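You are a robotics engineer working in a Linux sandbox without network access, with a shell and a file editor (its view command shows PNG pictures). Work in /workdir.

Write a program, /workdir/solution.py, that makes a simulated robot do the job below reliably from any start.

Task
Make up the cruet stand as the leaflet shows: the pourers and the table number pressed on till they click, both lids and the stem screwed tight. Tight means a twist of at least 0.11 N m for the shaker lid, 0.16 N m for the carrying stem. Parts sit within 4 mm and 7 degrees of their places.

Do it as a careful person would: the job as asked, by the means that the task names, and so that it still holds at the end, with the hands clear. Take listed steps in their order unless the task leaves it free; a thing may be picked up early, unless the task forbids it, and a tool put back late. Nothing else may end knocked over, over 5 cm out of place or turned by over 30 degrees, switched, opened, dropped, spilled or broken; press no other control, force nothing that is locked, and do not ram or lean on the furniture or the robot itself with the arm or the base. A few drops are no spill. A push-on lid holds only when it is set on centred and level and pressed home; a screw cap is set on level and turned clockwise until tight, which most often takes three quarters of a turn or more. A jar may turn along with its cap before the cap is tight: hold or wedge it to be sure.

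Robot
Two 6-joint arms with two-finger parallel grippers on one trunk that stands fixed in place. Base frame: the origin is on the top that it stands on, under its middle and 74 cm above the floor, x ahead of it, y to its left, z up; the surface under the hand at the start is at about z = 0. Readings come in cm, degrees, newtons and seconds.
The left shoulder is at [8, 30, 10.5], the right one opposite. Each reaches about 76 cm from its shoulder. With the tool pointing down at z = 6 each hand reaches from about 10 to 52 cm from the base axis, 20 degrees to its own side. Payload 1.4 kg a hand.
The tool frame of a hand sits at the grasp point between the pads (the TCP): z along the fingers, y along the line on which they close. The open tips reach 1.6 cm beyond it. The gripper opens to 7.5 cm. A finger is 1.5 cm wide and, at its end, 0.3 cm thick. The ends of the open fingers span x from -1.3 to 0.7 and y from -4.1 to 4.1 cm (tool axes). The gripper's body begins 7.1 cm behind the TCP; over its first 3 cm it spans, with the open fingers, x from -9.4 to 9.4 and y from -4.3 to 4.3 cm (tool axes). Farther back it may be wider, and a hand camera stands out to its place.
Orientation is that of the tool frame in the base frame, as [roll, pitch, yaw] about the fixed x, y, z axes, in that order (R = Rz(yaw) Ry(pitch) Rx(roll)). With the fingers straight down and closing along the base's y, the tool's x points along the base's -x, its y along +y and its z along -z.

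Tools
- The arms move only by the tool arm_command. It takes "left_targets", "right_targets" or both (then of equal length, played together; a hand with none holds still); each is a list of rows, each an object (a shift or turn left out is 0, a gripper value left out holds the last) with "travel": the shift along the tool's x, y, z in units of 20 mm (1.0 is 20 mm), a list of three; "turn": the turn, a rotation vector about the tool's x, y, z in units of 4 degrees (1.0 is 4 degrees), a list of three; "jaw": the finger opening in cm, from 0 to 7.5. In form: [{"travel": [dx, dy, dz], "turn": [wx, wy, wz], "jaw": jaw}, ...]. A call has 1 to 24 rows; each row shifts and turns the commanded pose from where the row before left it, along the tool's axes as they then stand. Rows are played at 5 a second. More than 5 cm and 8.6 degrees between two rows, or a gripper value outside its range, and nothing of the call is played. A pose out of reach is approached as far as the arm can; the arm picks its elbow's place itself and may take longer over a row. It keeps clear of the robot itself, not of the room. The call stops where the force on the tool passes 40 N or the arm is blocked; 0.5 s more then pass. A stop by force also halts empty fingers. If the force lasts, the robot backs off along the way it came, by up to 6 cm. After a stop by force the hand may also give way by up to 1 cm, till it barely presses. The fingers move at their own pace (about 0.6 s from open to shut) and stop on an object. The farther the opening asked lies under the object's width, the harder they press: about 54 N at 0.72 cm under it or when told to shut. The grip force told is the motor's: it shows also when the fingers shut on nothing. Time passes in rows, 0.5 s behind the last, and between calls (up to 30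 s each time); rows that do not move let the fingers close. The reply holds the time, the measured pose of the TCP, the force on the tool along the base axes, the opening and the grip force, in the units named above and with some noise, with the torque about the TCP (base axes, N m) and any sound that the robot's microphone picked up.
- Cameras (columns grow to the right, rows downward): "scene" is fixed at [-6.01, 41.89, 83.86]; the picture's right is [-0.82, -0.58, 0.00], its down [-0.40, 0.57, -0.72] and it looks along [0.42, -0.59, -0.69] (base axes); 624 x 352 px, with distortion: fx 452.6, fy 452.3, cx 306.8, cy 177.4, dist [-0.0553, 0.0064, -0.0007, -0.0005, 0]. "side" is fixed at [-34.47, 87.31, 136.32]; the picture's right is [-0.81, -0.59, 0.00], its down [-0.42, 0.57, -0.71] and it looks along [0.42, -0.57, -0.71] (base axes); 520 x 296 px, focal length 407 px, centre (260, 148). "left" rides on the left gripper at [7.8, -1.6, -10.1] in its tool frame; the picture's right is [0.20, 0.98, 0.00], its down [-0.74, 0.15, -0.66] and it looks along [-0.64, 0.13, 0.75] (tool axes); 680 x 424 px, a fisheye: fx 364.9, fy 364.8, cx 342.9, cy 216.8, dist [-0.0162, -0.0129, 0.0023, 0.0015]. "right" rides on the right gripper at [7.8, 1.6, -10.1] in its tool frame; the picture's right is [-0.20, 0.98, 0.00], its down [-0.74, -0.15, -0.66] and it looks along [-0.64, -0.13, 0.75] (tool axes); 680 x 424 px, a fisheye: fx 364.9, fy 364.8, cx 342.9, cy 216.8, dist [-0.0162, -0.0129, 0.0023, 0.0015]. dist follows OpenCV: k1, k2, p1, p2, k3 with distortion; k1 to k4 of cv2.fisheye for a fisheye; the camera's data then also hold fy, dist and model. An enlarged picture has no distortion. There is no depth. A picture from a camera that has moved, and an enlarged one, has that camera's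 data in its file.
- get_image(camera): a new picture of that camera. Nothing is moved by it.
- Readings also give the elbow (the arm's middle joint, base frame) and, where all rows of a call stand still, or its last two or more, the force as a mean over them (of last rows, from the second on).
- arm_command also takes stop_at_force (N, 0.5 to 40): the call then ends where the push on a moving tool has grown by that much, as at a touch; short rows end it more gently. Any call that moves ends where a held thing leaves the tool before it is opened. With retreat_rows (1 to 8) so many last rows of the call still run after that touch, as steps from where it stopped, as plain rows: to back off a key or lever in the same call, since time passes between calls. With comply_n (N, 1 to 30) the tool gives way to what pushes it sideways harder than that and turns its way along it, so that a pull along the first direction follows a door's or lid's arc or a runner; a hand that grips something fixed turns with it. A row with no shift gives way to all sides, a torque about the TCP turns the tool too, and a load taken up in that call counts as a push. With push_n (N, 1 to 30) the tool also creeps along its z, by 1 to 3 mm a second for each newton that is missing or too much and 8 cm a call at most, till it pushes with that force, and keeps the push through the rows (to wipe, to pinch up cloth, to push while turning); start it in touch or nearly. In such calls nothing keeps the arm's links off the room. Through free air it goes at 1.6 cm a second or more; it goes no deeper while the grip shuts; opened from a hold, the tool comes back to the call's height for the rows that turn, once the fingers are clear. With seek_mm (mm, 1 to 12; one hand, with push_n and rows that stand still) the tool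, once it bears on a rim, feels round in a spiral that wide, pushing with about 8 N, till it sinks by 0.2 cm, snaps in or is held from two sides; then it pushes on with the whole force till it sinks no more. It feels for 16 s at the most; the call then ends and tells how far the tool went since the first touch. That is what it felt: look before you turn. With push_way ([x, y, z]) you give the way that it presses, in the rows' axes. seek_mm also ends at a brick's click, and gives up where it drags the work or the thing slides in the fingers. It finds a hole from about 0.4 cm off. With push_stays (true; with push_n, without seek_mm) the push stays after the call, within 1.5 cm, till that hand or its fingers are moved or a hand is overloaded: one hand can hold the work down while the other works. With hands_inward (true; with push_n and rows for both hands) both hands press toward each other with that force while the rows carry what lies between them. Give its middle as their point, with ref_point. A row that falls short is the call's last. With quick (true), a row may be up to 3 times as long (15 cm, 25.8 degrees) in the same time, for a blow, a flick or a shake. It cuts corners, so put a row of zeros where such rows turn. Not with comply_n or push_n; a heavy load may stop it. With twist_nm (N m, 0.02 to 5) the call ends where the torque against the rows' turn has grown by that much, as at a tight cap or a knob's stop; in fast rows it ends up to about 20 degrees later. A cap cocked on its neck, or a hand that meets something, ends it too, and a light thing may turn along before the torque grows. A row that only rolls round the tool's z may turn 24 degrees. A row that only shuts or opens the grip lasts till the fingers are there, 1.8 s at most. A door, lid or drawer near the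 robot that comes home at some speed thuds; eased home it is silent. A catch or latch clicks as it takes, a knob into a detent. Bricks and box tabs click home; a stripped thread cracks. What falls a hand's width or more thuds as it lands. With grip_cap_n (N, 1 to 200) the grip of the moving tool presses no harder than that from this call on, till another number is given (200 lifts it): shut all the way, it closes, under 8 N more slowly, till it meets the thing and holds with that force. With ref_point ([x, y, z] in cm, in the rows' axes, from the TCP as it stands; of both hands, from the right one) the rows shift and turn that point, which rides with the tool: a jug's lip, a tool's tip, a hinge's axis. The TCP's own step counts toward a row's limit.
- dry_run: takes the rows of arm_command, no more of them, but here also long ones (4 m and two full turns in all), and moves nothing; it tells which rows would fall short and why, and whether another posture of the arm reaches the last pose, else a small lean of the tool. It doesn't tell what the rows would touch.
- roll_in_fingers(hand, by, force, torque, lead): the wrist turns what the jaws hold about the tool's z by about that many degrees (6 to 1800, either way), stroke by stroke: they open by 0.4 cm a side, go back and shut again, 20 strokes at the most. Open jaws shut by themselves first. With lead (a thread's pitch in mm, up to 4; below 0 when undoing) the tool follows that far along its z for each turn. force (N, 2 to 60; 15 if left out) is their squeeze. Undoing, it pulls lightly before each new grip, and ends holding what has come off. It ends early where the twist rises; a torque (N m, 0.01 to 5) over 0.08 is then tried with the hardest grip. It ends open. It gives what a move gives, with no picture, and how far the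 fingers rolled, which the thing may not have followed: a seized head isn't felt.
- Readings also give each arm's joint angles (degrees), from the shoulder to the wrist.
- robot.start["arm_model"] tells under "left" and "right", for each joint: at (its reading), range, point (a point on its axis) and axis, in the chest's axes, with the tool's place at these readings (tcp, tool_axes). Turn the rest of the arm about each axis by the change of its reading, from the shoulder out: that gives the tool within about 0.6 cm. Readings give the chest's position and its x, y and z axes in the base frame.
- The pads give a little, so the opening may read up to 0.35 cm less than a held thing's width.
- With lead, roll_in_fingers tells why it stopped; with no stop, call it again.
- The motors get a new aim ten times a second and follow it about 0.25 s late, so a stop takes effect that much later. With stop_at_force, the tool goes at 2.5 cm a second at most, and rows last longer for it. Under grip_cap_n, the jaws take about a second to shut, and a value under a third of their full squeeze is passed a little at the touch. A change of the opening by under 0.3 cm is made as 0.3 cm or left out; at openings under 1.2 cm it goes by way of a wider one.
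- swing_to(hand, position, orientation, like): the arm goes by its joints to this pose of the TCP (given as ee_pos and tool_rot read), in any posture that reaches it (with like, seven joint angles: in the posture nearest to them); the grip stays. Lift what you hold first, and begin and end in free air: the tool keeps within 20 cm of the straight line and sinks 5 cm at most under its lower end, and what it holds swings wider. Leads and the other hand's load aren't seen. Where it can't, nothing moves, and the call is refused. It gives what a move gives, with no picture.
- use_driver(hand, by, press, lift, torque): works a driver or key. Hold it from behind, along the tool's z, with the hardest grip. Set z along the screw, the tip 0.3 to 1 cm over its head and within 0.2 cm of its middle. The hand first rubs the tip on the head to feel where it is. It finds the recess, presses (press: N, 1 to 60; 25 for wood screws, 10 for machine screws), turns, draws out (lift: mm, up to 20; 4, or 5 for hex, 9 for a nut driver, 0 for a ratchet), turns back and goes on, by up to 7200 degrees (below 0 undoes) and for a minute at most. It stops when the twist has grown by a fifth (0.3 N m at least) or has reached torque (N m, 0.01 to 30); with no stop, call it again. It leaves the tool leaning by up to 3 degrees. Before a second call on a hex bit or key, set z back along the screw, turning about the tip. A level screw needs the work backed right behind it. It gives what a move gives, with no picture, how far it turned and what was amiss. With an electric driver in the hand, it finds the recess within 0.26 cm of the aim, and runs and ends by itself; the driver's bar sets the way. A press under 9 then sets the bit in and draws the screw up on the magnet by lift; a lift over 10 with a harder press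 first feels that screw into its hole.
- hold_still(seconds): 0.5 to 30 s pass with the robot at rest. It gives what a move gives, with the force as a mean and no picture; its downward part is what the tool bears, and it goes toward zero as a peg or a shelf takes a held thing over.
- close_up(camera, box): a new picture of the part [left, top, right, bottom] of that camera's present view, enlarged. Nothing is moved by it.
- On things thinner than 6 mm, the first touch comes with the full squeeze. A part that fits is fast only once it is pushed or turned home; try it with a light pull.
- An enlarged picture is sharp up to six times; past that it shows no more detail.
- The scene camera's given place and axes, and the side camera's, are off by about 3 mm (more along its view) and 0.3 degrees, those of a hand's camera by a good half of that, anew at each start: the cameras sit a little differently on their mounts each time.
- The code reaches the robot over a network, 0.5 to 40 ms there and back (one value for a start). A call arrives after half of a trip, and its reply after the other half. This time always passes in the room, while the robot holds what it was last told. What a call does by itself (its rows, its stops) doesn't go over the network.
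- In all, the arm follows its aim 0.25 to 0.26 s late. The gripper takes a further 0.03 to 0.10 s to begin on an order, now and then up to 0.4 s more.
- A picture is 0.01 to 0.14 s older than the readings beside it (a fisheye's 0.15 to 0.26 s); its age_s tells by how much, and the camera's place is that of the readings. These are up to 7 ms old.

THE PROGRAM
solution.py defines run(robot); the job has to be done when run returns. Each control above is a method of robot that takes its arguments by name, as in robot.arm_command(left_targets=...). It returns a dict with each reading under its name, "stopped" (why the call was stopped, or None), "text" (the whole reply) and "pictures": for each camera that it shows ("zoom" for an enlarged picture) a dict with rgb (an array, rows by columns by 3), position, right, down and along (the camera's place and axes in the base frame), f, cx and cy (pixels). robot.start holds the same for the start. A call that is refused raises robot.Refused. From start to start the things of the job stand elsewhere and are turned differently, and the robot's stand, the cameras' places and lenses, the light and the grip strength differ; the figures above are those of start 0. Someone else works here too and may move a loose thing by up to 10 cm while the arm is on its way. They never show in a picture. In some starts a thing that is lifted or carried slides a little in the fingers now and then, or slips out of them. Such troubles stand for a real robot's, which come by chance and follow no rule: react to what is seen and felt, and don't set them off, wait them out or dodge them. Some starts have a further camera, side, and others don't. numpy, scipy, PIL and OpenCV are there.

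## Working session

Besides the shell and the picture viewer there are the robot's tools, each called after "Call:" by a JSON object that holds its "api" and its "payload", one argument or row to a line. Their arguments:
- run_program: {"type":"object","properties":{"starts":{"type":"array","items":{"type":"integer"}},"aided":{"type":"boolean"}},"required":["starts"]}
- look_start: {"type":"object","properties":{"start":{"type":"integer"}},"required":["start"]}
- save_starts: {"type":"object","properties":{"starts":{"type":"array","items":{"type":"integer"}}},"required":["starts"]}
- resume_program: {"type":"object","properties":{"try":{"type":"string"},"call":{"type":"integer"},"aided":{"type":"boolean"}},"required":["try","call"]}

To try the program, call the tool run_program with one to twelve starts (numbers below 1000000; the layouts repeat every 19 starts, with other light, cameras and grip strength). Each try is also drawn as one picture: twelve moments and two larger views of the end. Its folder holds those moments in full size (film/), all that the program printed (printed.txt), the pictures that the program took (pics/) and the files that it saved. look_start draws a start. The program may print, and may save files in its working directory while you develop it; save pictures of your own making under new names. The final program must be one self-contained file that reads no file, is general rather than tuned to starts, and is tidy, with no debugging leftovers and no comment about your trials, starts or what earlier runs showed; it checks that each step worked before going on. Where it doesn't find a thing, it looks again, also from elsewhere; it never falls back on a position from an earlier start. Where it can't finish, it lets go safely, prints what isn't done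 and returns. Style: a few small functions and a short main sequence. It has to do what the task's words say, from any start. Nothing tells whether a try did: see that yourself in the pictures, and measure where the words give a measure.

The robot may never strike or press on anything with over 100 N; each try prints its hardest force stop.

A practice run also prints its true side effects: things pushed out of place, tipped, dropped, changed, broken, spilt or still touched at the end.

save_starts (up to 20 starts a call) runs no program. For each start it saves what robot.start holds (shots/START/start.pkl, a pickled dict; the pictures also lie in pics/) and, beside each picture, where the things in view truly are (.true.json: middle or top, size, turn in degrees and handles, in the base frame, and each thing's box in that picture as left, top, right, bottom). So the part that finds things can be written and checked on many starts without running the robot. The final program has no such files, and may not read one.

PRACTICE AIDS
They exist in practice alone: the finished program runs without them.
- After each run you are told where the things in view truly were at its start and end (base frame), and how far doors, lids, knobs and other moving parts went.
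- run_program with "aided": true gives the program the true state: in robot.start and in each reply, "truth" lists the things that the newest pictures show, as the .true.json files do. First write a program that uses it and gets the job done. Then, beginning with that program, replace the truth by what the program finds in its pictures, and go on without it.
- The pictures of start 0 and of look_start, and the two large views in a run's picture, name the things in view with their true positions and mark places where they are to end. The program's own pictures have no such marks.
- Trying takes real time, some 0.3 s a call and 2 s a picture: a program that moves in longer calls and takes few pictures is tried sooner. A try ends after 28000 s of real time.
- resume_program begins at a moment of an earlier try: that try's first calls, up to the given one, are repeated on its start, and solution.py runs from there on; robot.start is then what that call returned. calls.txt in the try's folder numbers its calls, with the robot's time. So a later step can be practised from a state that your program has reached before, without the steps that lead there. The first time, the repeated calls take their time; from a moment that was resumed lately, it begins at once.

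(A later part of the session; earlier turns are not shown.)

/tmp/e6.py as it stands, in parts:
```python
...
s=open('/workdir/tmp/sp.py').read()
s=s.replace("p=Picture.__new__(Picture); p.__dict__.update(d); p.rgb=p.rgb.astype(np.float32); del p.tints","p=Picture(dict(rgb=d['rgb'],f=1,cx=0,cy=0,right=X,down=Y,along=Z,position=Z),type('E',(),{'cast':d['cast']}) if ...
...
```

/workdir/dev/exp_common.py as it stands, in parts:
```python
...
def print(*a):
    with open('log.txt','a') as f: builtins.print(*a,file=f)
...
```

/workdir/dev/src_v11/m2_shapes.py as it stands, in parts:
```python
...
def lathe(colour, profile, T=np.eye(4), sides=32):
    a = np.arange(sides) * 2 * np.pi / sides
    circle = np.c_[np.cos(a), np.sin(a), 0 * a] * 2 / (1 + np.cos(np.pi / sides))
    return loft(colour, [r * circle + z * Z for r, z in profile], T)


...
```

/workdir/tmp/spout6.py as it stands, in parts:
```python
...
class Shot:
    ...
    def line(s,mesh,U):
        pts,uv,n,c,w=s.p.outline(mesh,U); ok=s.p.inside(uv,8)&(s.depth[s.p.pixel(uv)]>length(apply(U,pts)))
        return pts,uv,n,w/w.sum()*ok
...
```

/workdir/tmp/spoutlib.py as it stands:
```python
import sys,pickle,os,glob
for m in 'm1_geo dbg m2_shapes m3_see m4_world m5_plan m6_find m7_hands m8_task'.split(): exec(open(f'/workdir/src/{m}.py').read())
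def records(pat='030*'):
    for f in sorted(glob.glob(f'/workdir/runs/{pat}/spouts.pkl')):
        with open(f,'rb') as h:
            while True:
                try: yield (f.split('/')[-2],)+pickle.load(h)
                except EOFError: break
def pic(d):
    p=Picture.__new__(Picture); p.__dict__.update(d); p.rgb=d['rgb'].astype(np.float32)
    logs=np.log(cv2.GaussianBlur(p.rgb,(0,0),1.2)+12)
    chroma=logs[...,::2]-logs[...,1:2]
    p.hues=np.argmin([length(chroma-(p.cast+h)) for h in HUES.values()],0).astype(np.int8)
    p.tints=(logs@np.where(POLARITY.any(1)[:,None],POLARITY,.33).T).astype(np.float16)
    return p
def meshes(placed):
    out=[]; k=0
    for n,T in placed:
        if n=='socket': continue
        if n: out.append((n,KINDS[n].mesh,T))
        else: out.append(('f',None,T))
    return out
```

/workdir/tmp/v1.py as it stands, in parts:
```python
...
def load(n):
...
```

```bash
cd /workdir && cat > tmp/spout10.py <<'E'
import pickle,numpy as np
out=pickle.load(open('/workdir/tmp/spout8.pkl','rb')); YAWS=np.arange(-180,180,1)
def wrap(a): return (a+180)%360-180
for k,(run,call,true,row) in enumerate(out):
    tot=0; t=''
    for cam,res in row:
        q,vis,sc=res[.8]; s=sc[:,2]
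        if q>.35: tot=tot+s
        t+=' | %s q%.2f v%.1f %4d %.2f (%.2f)'%(cam[0],q,sc[int(true)+180,5],wrap(YAWS[s.argmax()]-true),s.max(),s[int(true)+180])
    print(k,run[-3:],'%5d'%true,'E %4d'%wrap(YAWS[tot.argmax()]-true),t)
E
python3 tmp/spout10.py
```

```text
0 172   -57 E    0  | l q0.52 v1.0   -3 0.79 (0.78) | r q0.54 v1.0    2 0.52 (0.49) | s q0.32 v1.0    8 0.53 (0.36)
1 172    14 E    0  | l q0.50 v1.0 -145 0.33 (0.23) | r q0.71 v1.0   -3 0.60 (0.57) | s q0.29 v1.0    0 0.75 (0.75)
2 172    -8 E    1  | l q0.50 v1.0    8 0.46 (0.25) | r q0.59 v1.0   -1 0.91 (0.91) | s q0.28 v1.0   -4 0.64 (0.51)
3 172    -3 E    3  | l q0.50 v1.0    3 0.54 (0.34) | r q0.66 v1.0   -2 0.65 (0.62) | s q0.30 v1.0    1 0.68 (0.67)
4 172    -1 E   -1  | l q0.49 v1.0   -1 0.70 (0.69) | r q0.63 v1.0   -2 0.62 (0.59) | s q0.29 v1.0   -1 0.71 (0.70)
5 172     0 E   -2  | l q0.50 v1.0   -2 0.53 (0.52) | r q0.58 v1.0    0 0.89 (0.89) | s q0.57 v1.0   -5 0.56 (0.40)
6 172   -25 E   -2  | l q0.50 v1.0   -3 0.59 (0.55) | r q0.61 v1.0    1 0.84 (0.83) | s q0.53 v1.0   -4 0.43 (0.33)
7 172     5 E   -2  | l q0.51 v1.0   -2 0.53 (0.51) | r q0.61 v1.0    1 0.89 (0.88) | s q0.56 v1.0   -5 0.60 (0.44)
8 172    -1 E   -1  | l q0.51 v1.0   -1 0.54 (0.54) | r q0.61 v1.0    2 0.87 (0.86) | s q0.56 v1.0   -4 0.56 (0.51)
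9 174   -32 E   60  | l q0.48 v1.0   60 0.62 (0.12) | r q0.50 v1.0    0 0.40 (0.40) | s q0.54 v0.5  169 0.09 (-0.03)
10 174    13 E   15  | l q0.50 v1.0   19 0.44 (0.17) | r q0.50 v1.0  169 0.20 (0.05) | s q0.57 v0.5  144 0.12 (0.01)
11 174    -7 E   -1  | l q0.61 v1.0    2 0.57 (0.56) | r q0.55 v1.0   -2 0.44 (0.40) | s q0.00 v0.0 -173 0.00 (0.00)
12 174    -1 E   -2  | l q0.52 v1.0   10 0.53 (0.50) | r q0.52 v1.0   -2 0.39 (0.33) | s q0.44 v0.4 -145 0.09 (0.00)
13 174   155 E    2  | l q0.54 v1.0    1 0.71 (0.71) | r q0.51 v1.0   44 0.30 (0.15) | s q0.00 v0.0  111 0.11 (0.00)
14 174   -22 E   -4  | l q0.50 v0.5   -3 0.29 (0.22) | r q0.53 v1.0   -4 0.54 (0.50) | s q0.00 v0.1   56 0.00 (-0.01)
15 174     4 E   -3  | l q0.51 v1.0   -3 0.52 (0.48) | r q0.54 v1.0   -3 0.72 (0.48) | s q0.00 v0.2  -41 0.05 (-0.01)
16 174     1 E   -2  | l q0.53 v1.0   -4 0.49 (0.40) | r q0.48 v1.0   -2 0.54 (0.45) | s q0.00 v0.2  -50 0.09 (0.01)
17 180   -42 E    0  | l q0.49 v1.0   10 0.46 (0.30) | r q0.57 v1.0    0 0.44 (0.44) | s q0.00 v0.0 -138 0.00 (0.00)
18 180    13 E    2  | l q0.48 v1.0 -141 0.39 (0.34) | r q0.54 v1.0  -30 0.21 (0.11) | s q0.00 v0.0  167 0.00 (0.00)
19 180    -8 E    2  | l q0.47 v1.0 -107 0.43 (0.36) | r q0.54 v1.0   -9 0.47 (0.28) | s q0.00 v0.0 -172 0.00 (0.00)
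20 180    -1 E    2  | l q0.47 v1.0    2 0.62 (0.37) | r q0.54 v1.0   -4 0.40 (0.31) | s q0.00 v0.0 -179 0.00 (0.00)
21 180   -65 E   -1  | l q0.49 v1.0    1 0.58 (0.58) | r q0.59 v1.0   -2 0.90 (0.84) | s q0.00 v0.0 -115 0.00 (0.00)
22 180   -25 E   -3  | l q0.50 v1.0   -5 0.58 (0.52) | r q0.59 v1.0   -3 0.91 (0.87) | s q0.00 v0.0 -155 0.00 (0.00)
23 180     4 E   -2  | l q0.50 v1.0   -2 0.45 (0.39) | r q0.61 v1.0   -1 0.86 (0.86) | s q0.00 v0.0  176 0.00 (0.00)
24 180     1 E   -2  | l q0.50 v1.0   -4 0.50 (0.31) | r q0.66 v1.0    1 0.84 (0.83) | s q0.00 v0.0  179 0.00 (0.00)
25 183   -31 E   -1  | l q0.50 v1.0    6 0.36 (0.27) | r q0.60 v1.0   -1 0.74 (0.69) | s q0.49 v0.6    5 0.18 (0.14)
26 183    13 E    1  | l q0.50 v1.0    3 0.32 (0.25) | r q0.62 v1.0   -2 0.42 (0.41) | s q0.47 v0.5  -86 0.21 (0.03)
27 183    -9 E    3  | l q0.51 v1.0 -106 0.36 (0.17) | r q0.65 v1.0    1 0.84 (0.83) | s q0.45 v0.3  113 0.07 (0.05)
28 183    -1 E   -1  | l q0.50 v1.0    4 0.44 (0.27) | r q0.68 v1.0   -3 0.67 (0.58) | s q0.45 v0.5  -82 0.10 (0.02)
29 183   -88 E   -2  | l q0.50 v1.0    3 0.48 (0.46) | r q0.52 v1.0   -3 0.77 (0.65) | s q0.77 v1.0    2 0.66 (0.60)
30 183   -26 E   -3  | l q0.50 v1.0   -4 0.60 (0.54) | r q0.59 v1.0   -3 0.90 (0.85) | s q0.77 v0.5  123 0.38 (0.16)
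31 183     4 E   -2  | l q0.50 v1.0   -2 0.54 (0.52) | r q0.59 v1.0   -1 0.87 (0.87) | s q0.78 v0.5   90 0.38 (0.27)
32 183    -1 E    0  | l q0.50 v1.0   -1 0.55 (0.54) | r q0.58 v1.0    1 0.85 (0.85) | s q0.77 v0.5   90 0.46 (0.24)
33 185   -13 E   -7  | l q0.50 v1.0   -4 0.83 (0.79) | r q0.40 v1.0  171 0.21 (0.06) | s q0.01 v0.0 -167 0.00 (0.00)
34 185    13 E   -1  | l q0.49 v1.0   -1 0.76 (0.76) | r q0.41 v1.0  114 0.35 (0.19) | s q0.01 v0.0  167 0.00 (0.00)
35 185    -9 E  -45  | l q0.56 v1.0  -45 0.36 (0.21) | r q0.41 v1.0  160 0.35 (0.09) | s q0.00 v0.0 -171 0.00 (0.00)
36 185    -1 E    0  | l q0.49 v1.0    0 0.68 (0.68) | r q0.42 v1.0  143 0.39 (0.17) | s q0.01 v0.0 -179 0.00 (0.00)
37 185    37 E   -1  | l q0.51 v1.0   -1 0.51 (0.47) | r q0.59 v1.0    0 0.68 (0.68) | s q0.00 v0.0  143 0.00 (0.00)
38 185   -23 E   -2  | l q0.51 v0.3  -10 0.14 (0.12) | r q0.56 v1.0   -2 0.54 (0.51) | s q0.00 v0.0 -157 0.00 (0.00)
39 185     4 E   -2  | l q0.51 v1.0   -2 0.53 (0.50) | r q0.62 v1.0   -3 0.84 (0.80) | s q0.00 v0.0  176 0.00 (0.00)
40 185     1 E   -1  | l q0.50 v1.0   -1 0.56 (0.53) | r q0.59 v1.0   -4 0.82 (0.77) | s q0.00 v0.0  179 0.00 (0.00)
41 186   -25 E   -2  | l q0.53 v1.0   -4 0.66 (0.53) | r q0.54 v1.0   -3 0.39 (0.37) | s q0.80 v1.0   -1 0.75 (0.74)
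42 186    14 E   -2  | l q0.51 v1.0   -1 0.70 (0.68) | r q0.56 v1.0   -9 0.27 (0.18) | s q0.80 v1.0   -2 0.60 (0.55)
43 186    -8 E    2  | l q0.51 v1.0    4 0.38 (0.27) | r q0.58 v1.0    2 0.85 (0.83) | s q0.81 v1.0   -2 0.63 (0.61)
44 186    -1 E   -1  | l q0.51 v1.0   -3 0.67 (0.53) | r q0.56 v1.0    0 0.41 (0.41) | s q0.81 v1.0    2 0.58 (0.55)
45 186   -50 E   -1  | l q0.52 v1.0   -2 0.57 (0.56) | r q0.59 v1.0   -2 0.85 (0.81) | s q0.71 v1.0    0 0.87 (0.87)
46 186   -26 E   -2  | l q0.51 v0.9   -2 0.50 (0.46) | r q0.60 v1.0   -1 0.86 (0.84) | s q0.72 v1.0   -2 0.75 (0.74)
47 186     5 E   -1  | l q0.50 v0.9   -1 0.36 (0.36) | r q0.63 v1.0    1 0.83 (0.83) | s q0.72 v1.0   -5 0.42 (0.39)
48 186     0 E   -2  | l q0.50 v0.7   -4 0.26 (0.20) | r q0.60 v1.0    0 0.83 (0.83) | s q0.71 v1.0   -3 0.37 (0.32)
49 187   -33 E   -4  | l q0.50 v1.0   86 0.62 (0.17) | r q0.56 v0.9   -3 0.67 (0.57) | s q0.00 v0.0 -147 0.00 (0.00)
50 187    14 E   23  | l q0.48 v1.0   25 0.58 (0.22) | r q0.55 v0.2  -12 0.09 (0.08) | s q0.00 v0.0  166 0.00 (0.00)
51 187    -9 E   13  | l q0.57 v1.0   12 0.67 (0.51) | r q0.58 v0.3    1 0.22 (0.20) | s q0.00 v0.0 -171 0.00 (0.00)
52 187    -1 E   -5  | l q0.48 v1.0   -5 0.72 (0.70) | r q0.58 v0.4   -4 0.27 (0.24) | s q0.00 v0.0 -179 0.00 (0.00)
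53 187   -83 E    0  | l q0.55 v1.0    3 0.50 (0.45) | r q0.52 v1.0  -17 0.74 (0.50) | s q0.39 v1.0   -5 0.63 (0.57)
54 187   -25 E   -1  | l q0.56 v1.0   -4 0.64 (0.56) | r q0.47 v1.0    0 0.33 (0.33) | s q0.40 v1.0    9 0.64 (0.55)
55 187     5 E   -3  | l q0.54 v1.0   -4 0.50 (0.32) | r q0.55 v1.0   -3 0.68 (0.58) | s q0.39 v1.0    6 0.63 (0.50)
56 187     0 E   -3  | l q0.54 v1.0   -5 0.49 (0.29) | r q0.49 v1.0   -3 0.61 (0.38) | s q0.39 v1.0    8 0.65 (0.49)
57 189   -36 E    0  | l q0.51 v1.0   17 0.43 (0.23) | r q0.56 v1.0   -1 0.45 (0.43) | s q0.63 v1.0    0 0.96 (0.96)
58 189    14 E    1  | l q0.50 v1.0 -145 0.40 (0.30) | r q0.54 v1.0   93 0.22 (0.13) | s q0.65 v1.0   -3 0.91 (0.87)
59 189    -8 E    1  | l q0.52 v1.0   10 0.44 (0.20) | r q0.56 v1.0   -1 0.73 (0.72) | s q0.64 v1.0   -1 0.93 (0.92)
60 189    -2 E   -1  | l q0.50 v1.0    4 0.49 (0.28) | r q0.61 v1.0   -1 0.62 (0.57) | s q0.63 v1.0    0 0.93 (0.93)
61 189   -47 E    0  | l q0.51 v1.0   -8 0.58 (0.37) | r q0.57 v1.0    1 0.63 (0.63) | s q0.67 v1.0   -1 0.67 (0.66)
62 189   -26 E    0  | l q0.51 v1.0   -5 0.57 (0.48) | r q0.56 v1.0    0 0.79 (0.79) | s q0.65 v1.0   -3 0.69 (0.68)
63 189     6 E   -2  | l q0.51 v1.0   -2 0.55 (0.53) | r q0.58 v1.0    0 0.63 (0.63) | s q0.65 v1.0   -4 0.63 (0.54)
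64 189     0 E    1  | l q0.50 v1.0   -2 0.53 (0.50) | r q0.56 v1.0    1 0.69 (0.59) | s q0.65 v1.0   -2 0.55 (0.50)
```

```bash
cd /workdir && cat > tmp/spout11.py <<'E'
__name__='x'
exec(open('/workdir/tmp/spout6.py').read())
def collar(r,lo,hi,ch,cl):
    return lathe('black',[(0,lo),(r-cl,lo+1e-3)]+[(r,z) for z in np.linspace(lo+cl+2e-3,hi-ch,6)]+[(r-ch,hi),(0,hi+1e-3)],sides=48)
S=[Shot(r,i) for r in list(records())[::2] for i in r[-1] if i[0]!='scene']
for s in S:
    root=cv2.GaussianBlur(np.sqrt(s.rgb.mean(2,dtype=np.float32)+12),(0,0),.8); s.G=cv2.Sobel(root,-1,1,0)/8,cv2.Sobel(root,-1,0,1)/8; s.rgb=None; s.sh=np.zeros(2)
def lock(s,C,stages):
    pts,uv,n,w=s.line(C,s.P); best=s.sh
    for half,step in stages:
        side=np.arange(-half,half+.01,step); sh=best+np.array(list(itertools.product(side,side))); at=(uv+sh[:,None]).astype(np.float32)
        e=np.tanh((cv2.remap(s.G[0],at,None,1)*n[:,0]+cv2.remap(s.G[1],at,None,1)*n[:,1])/.7)@w; best=sh[e.argmax()]
    return best,e.max()
g0=np.array([1.25,1.45,2.45,.1,.02]); steps=np.array([.015,.03,.03,.03,.02])
for s in S: s.sh=lock(s,collar(*g0),[(20,1)])[0]
def f(x):
    g=x*steps+g0; g[3:]=abs(g[3:]); C=collar(*g)
    return -np.mean([lock(s,C,[(6,1),(1,.33)])[1] for s in S])
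from scipy.optimize import minimize
r=minimize(f,np.zeros(5),method='Nelder-Mead',options=dict(initial_simplex=np.r_[np.zeros((1,5)),1.5*np.eye(5)],maxfev=200,xatol=.05,fatol=1e-4))
print((r.x*steps+g0).round(3).tolist(),r.fun,f(np.zeros(5)))
g=r.x*steps+g0; g[3:]=abs(g[3:]); print(np.array([lock(s,collar(*g),[(6,1),(1,.33)])[1] for s in S]))
E
time python3 tmp/spout11.py
```

```text
[1.247, 1.299, 2.512, -0.097, 0.11] -0.8135847994023742 -0.5664895864527383
[0.87 0.87 0.85 0.89 0.83 0.85 0.78 0.86 0.79 0.87 0.78 0.84 0.79 0.84 0.76 0.74 0.75 0.65 0.79 0.87 0.79 0.87 0.76 0.85 0.74 0.85 0.82 0.84 0.82 0.82 0.8  0.84 0.8  0.84 0.83 0.68 0.84 0.66 0.81
 0.77 0.81 0.81 0.87 0.85 0.86 0.83 0.81 0.85 0.77 0.85 0.8  0.9  0.8  0.9  0.84 0.71 0.82 0.7  0.82 0.84 0.84 0.83 0.82 0.82 0.82 0.81]
real	0m14.532s
user	0m14.082s
sys	0m0.642s
```

```bash
cd /workdir; ls; ls src tmp | head -150; wc -l src/*
```

```text
__pycache__
build.sh
dev
final.py
mont.py
pics
runs
shots
solution.py
src
start0
tmp
src:
dbg.py
m1_geo.py
m2_shapes.py
m3_see.py
m4_world.py
m5_plan.py
m6_find.py
m7_hands.py
m8_task.py
x1.py
x2.py
x3.py
x4.py
x_resume.py

tmp:
__pycache__
a.png
a.txt
b.txt
before.py
c.py
c1.pkl
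c1.py
c2.py
d.py
d001.pkl
d002.pkl
d003.pkl
d004.pkl
e.py
f.py
final_try.py
final_v9.py
g.py
leaf_check.png
lid.py
lint.py
log.txt
m.png
n1.py
n2.py
n3.py
n4.py
n5.py
n6.py
n7.py
n8.py
noway.pkl
o1.txt
o19_0.png
o19_1.png
o19_2.png
o19_3.png
o19_4.png
o19_5.png
o19_6.png
o2.txt
o22_0.png
o22_1.png
o22_2.png
o22_3.png
o22_4.png
o22_5.png
o22_6.png
o29_0.png
o29_1.png
o29_2.png
o29_3.png
o29_4.png
o29_5.png
o29_6.png
o31_0.png
o31_1.png
o31_2.png
o31_3.png
o31_4.png
o31_5.png
o31_6.png
o33_0.png
o33_1.png
o33_2.png
o33_3.png
o33_4.png
o33_5.png
o33_6.png
o34_0.png
o34_1.png
o34_2.png
o34_3.png
o34_4.png
o34_5.png
o34_6.png
o36_0.png
o36_1.png
o36_2.png
o36_3.png
o36_4.png
o36_5.png
o36_6.png
o37_0.png
o37_1.png
o37_2.png
o37_3.png
o37_4.png
o37_5.png
o37_6.png
p.py
pair.py
pair2.py
pv.py
r1.py
r2.py
s1.py
s12.png
s13.png
s14.png
s15.png
s16.png
s17.png
s18.png
s2.png
s2.py
s3.png
s3.py
sp.py
spout1.py
spout10.py
spout11.py
spout2.py
spout3.pkl
spout3.py
spout4.py
spout5.py
spout6.py
spout7.py
spout8.pkl
spout8.py
spout9.py
spoutlib.py
sum.sh
sweep.py
t.py
t1.txt
t2.py
t2.txt
t2a.txt
t2b.txt
t3.py
   115 src/dbg.py
   145 src/m1_geo.py
   154 src/m2_shapes.py
   192 src/m3_see.py
   341 src/m4_world.py
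   259 src/m5_plan.py
   200 src/m6_find.py
   318 src/m7_hands.py
   147 src/m8_task.py
    51 src/x1.py
    34 src/x2.py
    10 src/x3.py
     5 src/x4.py
    53 src/x_resume.py
  2024 total
```

```bash
cd /workdir; cat src/m1_geo.py src/m2_shapes.py
```

```text
"""Make up a cruet stand with two arms.

One Kalman filter holds the poses of all things and cameras and the errors of both arms. It is fed by fitting the
outlines of the parts' models to pictures. Grasps and paths are planned against the same models.
Lengths are in cm, angles in degrees, poses are 4 x 4 matrices, and every part's frame sits at its foot, z up.
"""
import itertools
import re
from collections import namedtuple
from contextlib import suppress
from copy import copy
from functools import partial

import cv2
import numpy as np
from scipy.ndimage import maximum_filter
from scipy.sparse.csgraph import dijkstra
from scipy.spatial.distance import cdist
from scipy.spatial.transform import Rotation


class Trouble(Exception):
    """A step did not work."""


class Missing(Trouble):
    """A thing is not where it was thought to be."""

    def __init__(self, thing):
        super().__init__(f'the {thing.name} is not where it was')
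        thing.misses = 9


# ---------------------------------------------------------------- geometry

inv = np.linalg.inv
length = partial(np.linalg.norm, axis=-1)
X, Y, Z = np.eye(3)
RANDOM = np.random.default_rng(0)


def unit(v):
    return v / (length(v)[..., None] + 1e-12)


def frame(axes, at=(0, 0, 0)):
    T = np.zeros(np.broadcast_shapes(np.shape(axes)[:-2], np.shape(at)[:-1]) + (4, 4))
    T[..., :3, :3], T[..., :3, 3], T[..., 3, 3] = axes, at, 1
    return T


def pose(turn=(0, 0, 0), at=(0, 0, 0)):
    axes = Rotation.from_rotvec(np.reshape(turn, (-1, 3)), degrees=True).as_matrix()
    return frame(axes.reshape(np.shape(turn) + (3,)), at)


def shift(x=0.0, y=0.0, z=0.0):
    return frame(np.eye(3), np.stack(np.broadcast_arrays(x, y, z), -1))


def spin(axis, angle):
    return pose(np.multiply.outer(angle, axis))


def nudge(T, step):
    return T @ pose(step[..., :3], step[..., 3:])


def change(A, B):
    """The turn and shift, in A's axes, that take A to B."""
    D = inv(A) @ B
    turn = Rotation.from_matrix(D[..., :3, :3].reshape(-1, 3, 3)).as_rotvec(degrees=True)
    return np.concatenate([turn.reshape(D.shape[:-2] + (3,)), D[..., :3, 3]], -1)


def spaced(poses):
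    """The poses after the first, with more put in where two lie farther apart than a row may go."""
    steps = change(poses[:-1], poses[1:])
    counts = np.maximum(length(steps[:, :3]) / 8, length(steps[:, 3:]) / 4.5).astype(int) + 1
    return np.concatenate([nudge(T, np.arange(1, n + 1)[:, None] / n * step)
                           for T, step, n in zip(poses, steps, counts)])


def apply(T, points):
    return np.asarray(points) @ np.swapaxes(T[..., :3, :3], -1, -2) + (T[:3, 3] if T.ndim == 2 else T[..., None, :3, 3])


def adjoint(T):
    """Maps a small turn and shift in T's own axes to the frame that T is given in."""
    R = T[:3, :3]
    return np.block([[R, np.zeros((3, 3))], [np.radians(np.cross(T[:3, 3], R.T).T), R]])


def tilt(T):
    return np.degrees(np.arccos(np.clip(T[..., 2, 2], -1, 1)))


def lying(T):
    return 45 < tilt(T) < 135


def heading(v):
    return np.degrees(np.arctan2(v[..., 1], v[..., 0]))


def leaning(yaw, lean):
    """A tool whose fingers point down, leant towards the compass direction yaw."""
    return spin(Z, yaw) @ spin(Y, 180 - np.asarray(lean))


# ---------------------------------------------------------------- kinematics

LINKS = np.array([[0, 0, 0], [2, 0, 0], [0, 0, 26.4], [24.5, 0, 6], [7.4, 0, 0], [0, 0, 0]])
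AXES = np.array([Z, Y, Y, Y, Z, X])
FLANGE = pose(90 * Y, (16.63, 0, -4.4))
LOW = np.array([-115, -88, -62, -88, -88, -118])
HIGH = np.array([115, 118, 85, 88, 88, 118])


def forward(base, q):
    """Frames of the six links and of the tool."""
    frames = [shift(*base)]
    for i in range(6):
        frames.append(frames[-1] @ pose(q[..., i, None] * AXES[i], LINKS[i]))
    return frames[1:] + [frames[-1] @ FLANGE]


def inverse(base, T):
    """Joint angles for tool poses; the arm is stretched where they lie out of reach."""
    T = T @ inv(FLANGE)
    wrist, d = T[..., :3, 3] - base, T[..., :3, 0]
    out = unit(wrist * [1, 1, 0])
    across = np.cross(Z, out)
    pitch = np.arctan2(-d[..., 2], np.sum(d * out, -1))
    r = length(wrist[..., :2]) - LINKS[1, 0] - LINKS[4, 0] * np.cos(pitch)
    z = wrist[..., 2] + LINKS[4, 0] * np.sin(pitch)
    a, b, c = length(LINKS[2]), length(LINKS[3]), np.hypot(r, z)
    upper = np.arctan2(z, r) + np.arccos(np.clip((a * a + c * c - b * b) / (2 * a * c), -1, 1))
    fore = np.arctan2(z - a * np.sin(upper), r - a * np.cos(upper)) - np.arctan2(LINKS[3, 2], LINKS[3, 0])
    top = np.sin(pitch)[..., None] * out + np.cos(pitch)[..., None] * Z
    roll = np.arctan2(np.sum(T[..., :3, 1] * top, -1), np.sum(T[..., :3, 2] * top, -1))
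    return np.degrees(np.stack([np.arctan2(out[..., 1], out[..., 0]), np.pi / 2 - upper, upper - fore - np.pi / 2,
                                pitch + fore, np.arcsin(np.clip(np.sum(d * across, -1), -1, 1)), roll], -1))


# ---------------------------------------------------------------- models of the things

# How the logarithms of red, green and blue change when a thing of that colour is entered across its outline.
# Zeros stand for a change either way. Plain things only hide others.
COLOURS = dict(dict.fromkeys(['plain', 'steel', 'plate', 'glaze', 'paper', 'hand'], (0, 0, 0)),
               yellow=(.5, .5, -1), red=(1, -1, 0), green=(-1, 1, 0), white=(.33, .33, .33), black=(-.33, -.33, -.33),
               wood=(.6, -1, -.3), tray=(0, -.3, -.7))
POLARITY = np.array(list(COLOURS.values()), np.float32)
BACKDROPS = np.isin([*COLOURS, 'table'], ['tray', 'paper', 'table'])
# How much redder and bluer than green each hue is, in logarithms. All colours but these and wood are greys.
HUES = dict(grey=(0, .02), tray=(.17, -.18), red=(.6, 0), green=(-.35, -.4), yellow=(.18, -.9))
HUE_OF = np.array([list(HUES).index(name if name in HUES else 'tray' if name == 'wood' else 'grey')
                   for name in [*COLOURS, 'table']])

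Mesh = namedtuple('Mesh', 'quads normals quad_colours edges edge_colours')
Solid = namedtuple('Solid', 'radius low high x y half_x half_y wall', defaults=(0, 0, 0, 0, None))
Grip = namedtuple('Grip', 'height depth width yaws', defaults=[np.arange(0, 360, 15)])
# A shape's tilts are those at which it may rest, with how likely each is; its turns are the span of distinct yaws.
Shape = namedtuple('Shape', 'mesh solids grip tilts turns socket', defaults=(None, {0: 1}, 360, None))
STANDING = {0: 1, 90: .7}


def loft(colour, rings, T=np.eye(4), step=0.5):
    """Faces and edges of the surface through anticlockwise rings, listed from the bottom by the outside to the top."""
    rings = apply(T, rings)
    V = np.concatenate([np.linspace(a, b, int(length(b - a).max() / step) + 1, endpoint=False)
                        for a, b in zip(rings, rings[1:])] + [rings[-1:]])
    W = np.roll(V, -1, 1)
    quads = np.stack([V[:-1], W[:-1], W[1:], V[1:]], 2)
    n = unit(np.cross(quads[:, :, 2] - quads[:, :, 0], quads[:, :, 3] - quads[:, :, 1]))
    edges = np.concatenate([np.stack([V[1:-1], W[1:-1], n[:-1], n[1:]], 2).reshape(-1, 4, 3),
                            np.stack([V[:-1], V[1:], n, np.roll(n, 1, 1)], 2).reshape(-1, 4, 3)])
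    edges = edges[(length(edges[:, 0] - edges[:, 1]) > 1e-3) & (np.sum(edges[:, 2] * edges[:, 3], 1) < .99999)]
    c = list(COLOURS).index(colour)
    return Mesh(quads.reshape(-1, 4, 3), n.reshape(-1, 3), np.full(n[..., 0].size, c), edges, np.full(len(edges), c))


def lathe(colour, profile, T=np.eye(4), sides=32):
    a = np.arange(sides) * 2 * np.pi / sides
    circle = np.c_[np.cos(a), np.sin(a), 0 * a] * 2 / (1 + np.cos(np.pi / sides))
    return loft(colour, [r * circle + z * Z for r, z in profile], T)


def ring(colour, inner, outer, low, high, at):
    return lathe(colour, [(inner, low), (outer, low), (outer, high), (inner, high), (inner, low)], shift(*at))


def slab(colour, half_x, half_y, profile, T=np.eye(4), step=0.5):
    """A rectangle swept with a profile of (corner radius, height); a radius of None closes the surface."""
    corners = np.array([[1, 1], [-1, 1], [-1, -1], [1, -1], [1, 1]]) * [half_x, half_y]
    centres, angles = [], []
    for k, (a, b) in enumerate(zip(corners, corners[1:])):
        side = np.linspace(a, b, int(length(b - a) / step) + 1, endpoint=False)
        centres += [a] * 6 + list(side)
        angles += list(np.linspace(k, k + 1, 6, endpoint=False)) + [k + 1] * len(side)
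    centres, angles = np.c_[centres, np.zeros(len(centres))], np.array(angles) * np.pi / 2
    outward = np.c_[np.cos(angles), np.sin(angles), 0 * angles]
    return loft(colour, [(0 * centres if r is None else centres + r * outward) + z * Z for r, z in profile],
                T, 2 * step)


def merge(*meshes):
    return Mesh(*map(np.concatenate, zip(*meshes)))


def cruet(colour):
    profile = [(0, 0), (2.21, 0), (2.4, .21), (2.4, 6.1), (2.14, 7.2), (1.6, 8), (1.28, 8.8), (1.15, 9.6), (1.15, 10.6),
               (.85, 10.6), (.85, 8), (0, 8)]
    solids = [Solid(2.4, 0, 7.3), Solid(1.7, 0, 8.7), Solid(1.15, 0, 10.6)]
    return Shape(lathe(colour, profile), solids, Grip(5.2, .3, 4.8), STANDING, 0)


def shaker(colour):
    profile = [(0, 0), (1.72, 0), (1.9, .21), (1.9, 4.6), (1.7, 5), (1.42, 5.01), (1.42, 6), (1.2, 6), (1.2, 5), (0, 5)]
    return Shape(lathe(colour, profile), [Solid(1.9, 0, 5), Solid(1.45, 0, 6)], Grip(3.4, .8, 3.8), STANDING, 0)


def socket(radius, height):
    return Shape(ring('plain', radius - .35, radius, 0, height, (0, 0)), [Solid(radius, 0, height)])


def finger(side):
    """A finger whose pad lies in the plane y = 0."""
    sections = [(-6.3, .5, -9.4, .2, 2.6), (-5.1, .5, -9.4, .2, 2.6), (-3.4, .75, -5.5, .2, 1.6),
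                (-2, .7, -3.75, .17, 1.1), (-1, .7, -2.65, .04, .7), (1.56, .67, -.52, 0, .27)]
    rings = []
    for z, front, back, inner, outer in sections:
        low, high = sorted([side * inner, side * outer])
        corners = np.array([[front, low, z], [front, high, z], [back, high, z], [back, low, z], [front, low, z]])
        rings.append(np.concatenate([np.linspace(a, b, n, endpoint=False)
                                     for a, b, n in zip(corners, corners[1:], (2, 10, 2, 10))]))
    return loft('hand', rings + [0 * rings[-1] + rings[-1].mean(0)])


RINGS = dict(yellow=(3, 6.2, 2.55), red=(3, -6.2, 2.55), white=(-3.8, 6.2, 2.05), black=(-3.8, -6.2, 2.05),
             green=(-4, 0, 1.75))
STUD = (3, 0)
STAND = Shape(
    merge(slab('plate', 4.1, 7.1, [(None, 0), (2, .3), (2.9, .3), (2.9, .9), (None, .9)]),
          lathe('steel', [(1.1, .9), (1.1, 1.3), (.3, 1.3), (.3, 2.6), (0, 2.6)], shift(*STUD), 20),
          *[ring(colour, r, r + .35, .9, 2.5, (x, y)) for colour, (x, y, r) in RINGS.items()]),
    [Solid(2.9, 0, .9, 0, 0, 4.1, 7.1), Solid(.3, 0, 2.6, *STUD)]
    + [Solid(r + .17, 0, 2.5, x, y, wall=.17) for x, y, r in RINGS.values()])
HOLDER = Shape(
    merge(lathe('green', [(0, 0), (1.45, 0), (1.6, .2), (1.6, 4.4), (1.27, 4.4), (1.27, 3), (0, 3)]),
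          lathe('plain', [(0, 3), (1.15, 3), (1.15, 6.5), (0, 6.5)], sides=12)),
    [Solid(1.6, 0, 4.4), Solid(1.2, 0, 6.6)], Grip(3.6, .8, 3.2), STANDING, 0)
LID = Shape(
    lathe('steel', [(0, 0), (1.9, 0), (1.9, 1), (1.76, 1.4), (1.53, 1.7), (.8, 1.87), (0, 1.9)]),
    [Solid(1.9, 0, 1.9)], Grip(.85, 1.2, 3.8), {0: 1, 180: .7}, 0)
STEM = Shape(
    merge(lathe('steel', [(0, 0), (1.15, 0), (1.15, 1.9), (.49, 2.45), (.49, 9.9)]),
          lathe('wood', [(0, 9.9), (1.05, 9.9), (1.4, 10.4), (1.4, 12.7), (1.05, 13.1), (0, 13.1)]),
          lathe('steel', [(.38, 13.1), (.38, 14.1), (.25, 14.3), (0, 14.3)], sides=20)),
    [Solid(1.15, 0, 2.2), Solid(.5, 0, 14.3), Solid(1.4, 9.9, 13.1)], Grip(11.5, .3, 2.8), STANDING, 0,
    socket(1.5, 1.8))
POURER = Shape(
    merge(lathe('black', [(0, 0), (.65, 0), (.76, .3), (.76, 1.45), (1.25, 1.451), (1.25, 2.45), (0, 2.5)]),
          lathe('steel', [(.26, 2.5), (.26, 4.2)], sides=16),
          lathe('plain', [(.26, 4.2), (.7, 5.5), (0, 5.6)], sides=8)),
    [Solid(.76, 0, 2), Solid(1.25, 1.45, 2.5), Solid(.7, 2, 5.6)], Grip(2.5, 1.1, 2.5), {0: 1, 90: .9}, 0,
    socket(1.2, 1.3))
NUMBER = Shape(
    merge(lathe('red', [(0, 0), (1.2, 0), (1.2, 1.5), (.9, 1.64), (0, 1.64)]),
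          slab('red', .16, 2.15, [(None, 1.64), (.05, 1.64), (.05, 5), (None, 5)])),
    [Solid(1.2, 0, 1.6), Solid(.05, 1.6, 5, 0, 0, .16, 2.15)], Grip(2.3, 1.15, 4.4, np.array([0, 180])), {0: 1, 105: 1})
TRAY = Shape(slab('tray', 14.3, 11.8, [(None, 0), (1.7, 0), (1.7, .95), (.5, .4), (None, .4)], step=1),
             [Solid(1.7, 0, .4, 0, 0, 14.3, 11.8), Solid(1.5, 0, .8, 0, 0, 14.3, 11.8, .2)], turns=180)
LEAFLET = Shape(slab('paper', .1, 21.1, [(None, 0), (.02, 0), (.02, 30.5), (None, 30.5)], step=1),
                [Solid(.1, 0, 30.5, 4, 0, 4.2, 21)], None, {29: 1}, 50)
KINDS = {'stand': STAND, 'first tray': TRAY, 'second tray': TRAY, 'leaflet': LEAFLET, 'oil cruet': cruet('yellow'),
         'vinegar cruet': cruet('red'), 'toothpick holder': HOLDER, 'table number': NUMBER,
         'pepper shaker': shaker('black'), 'stem': STEM, 'first pourer': POURER, 'second pourer': POURER,
         'salt shaker': shaker('glaze'), 'first lid': LID, 'second lid': LID}
FINGERS = {side: Shape(finger(side), []) for side in (-1, 1)}
PALM = slab('plain', 1, 4.3, [(None, -8.8), (.1, -8.8), (.1, -5.8), (None, -5.8)], shift(.3))


def row_of_balls(start, end, radius):
    return np.c_[np.linspace(start, end, n := int(length(np.subtract(end, start)) / max(radius, .6)) + 2), [radius] * n]


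# Balls (x, y, z, radius) that fill a finger, the rest of the hand, and the links that carry it.
FINGER_BALLS = np.concatenate([row_of_balls((.7 - r, r, z), (back + r, r, z), r) for z, back, r in [
    (1.43, -.6, .15), (.8, -1.3, .21), (0, -2, .27), (-1, -2.7, .36), (-2, -3.8, .55), (-3.4, -5.6, .8),
    (-5.4, -9.4, 1.3)]])
HAND_BALLS = np.concatenate(
    [row_of_balls((x, -3.2, -7.8), (x, 3.2, -7.8), 1.4) for x in (-.7, -3.2, -5.6, -8.1)]
    + [row_of_balls((-4.4, 0, -11), (-4.4, 0, -17), 3.1), row_of_balls((-8.2, -2, -9.8), (-8.2, 2, -9.8), 1.4),
       row_of_balls((-1, 0, -11.5), (7, 0, -11.5), 1.5)])
LINK_BALLS = {0: row_of_balls((0, 0, -7), (0, 0, 0), 5), 1: row_of_balls((0, 0, 0), (0, 0, 26.4), 4.5),
              2: row_of_balls((3, 0, 5), (24.5, 0, 6), 4), 3: row_of_balls((7.4, 0, 0), (7.4, 0, 7), 3.5)}
```

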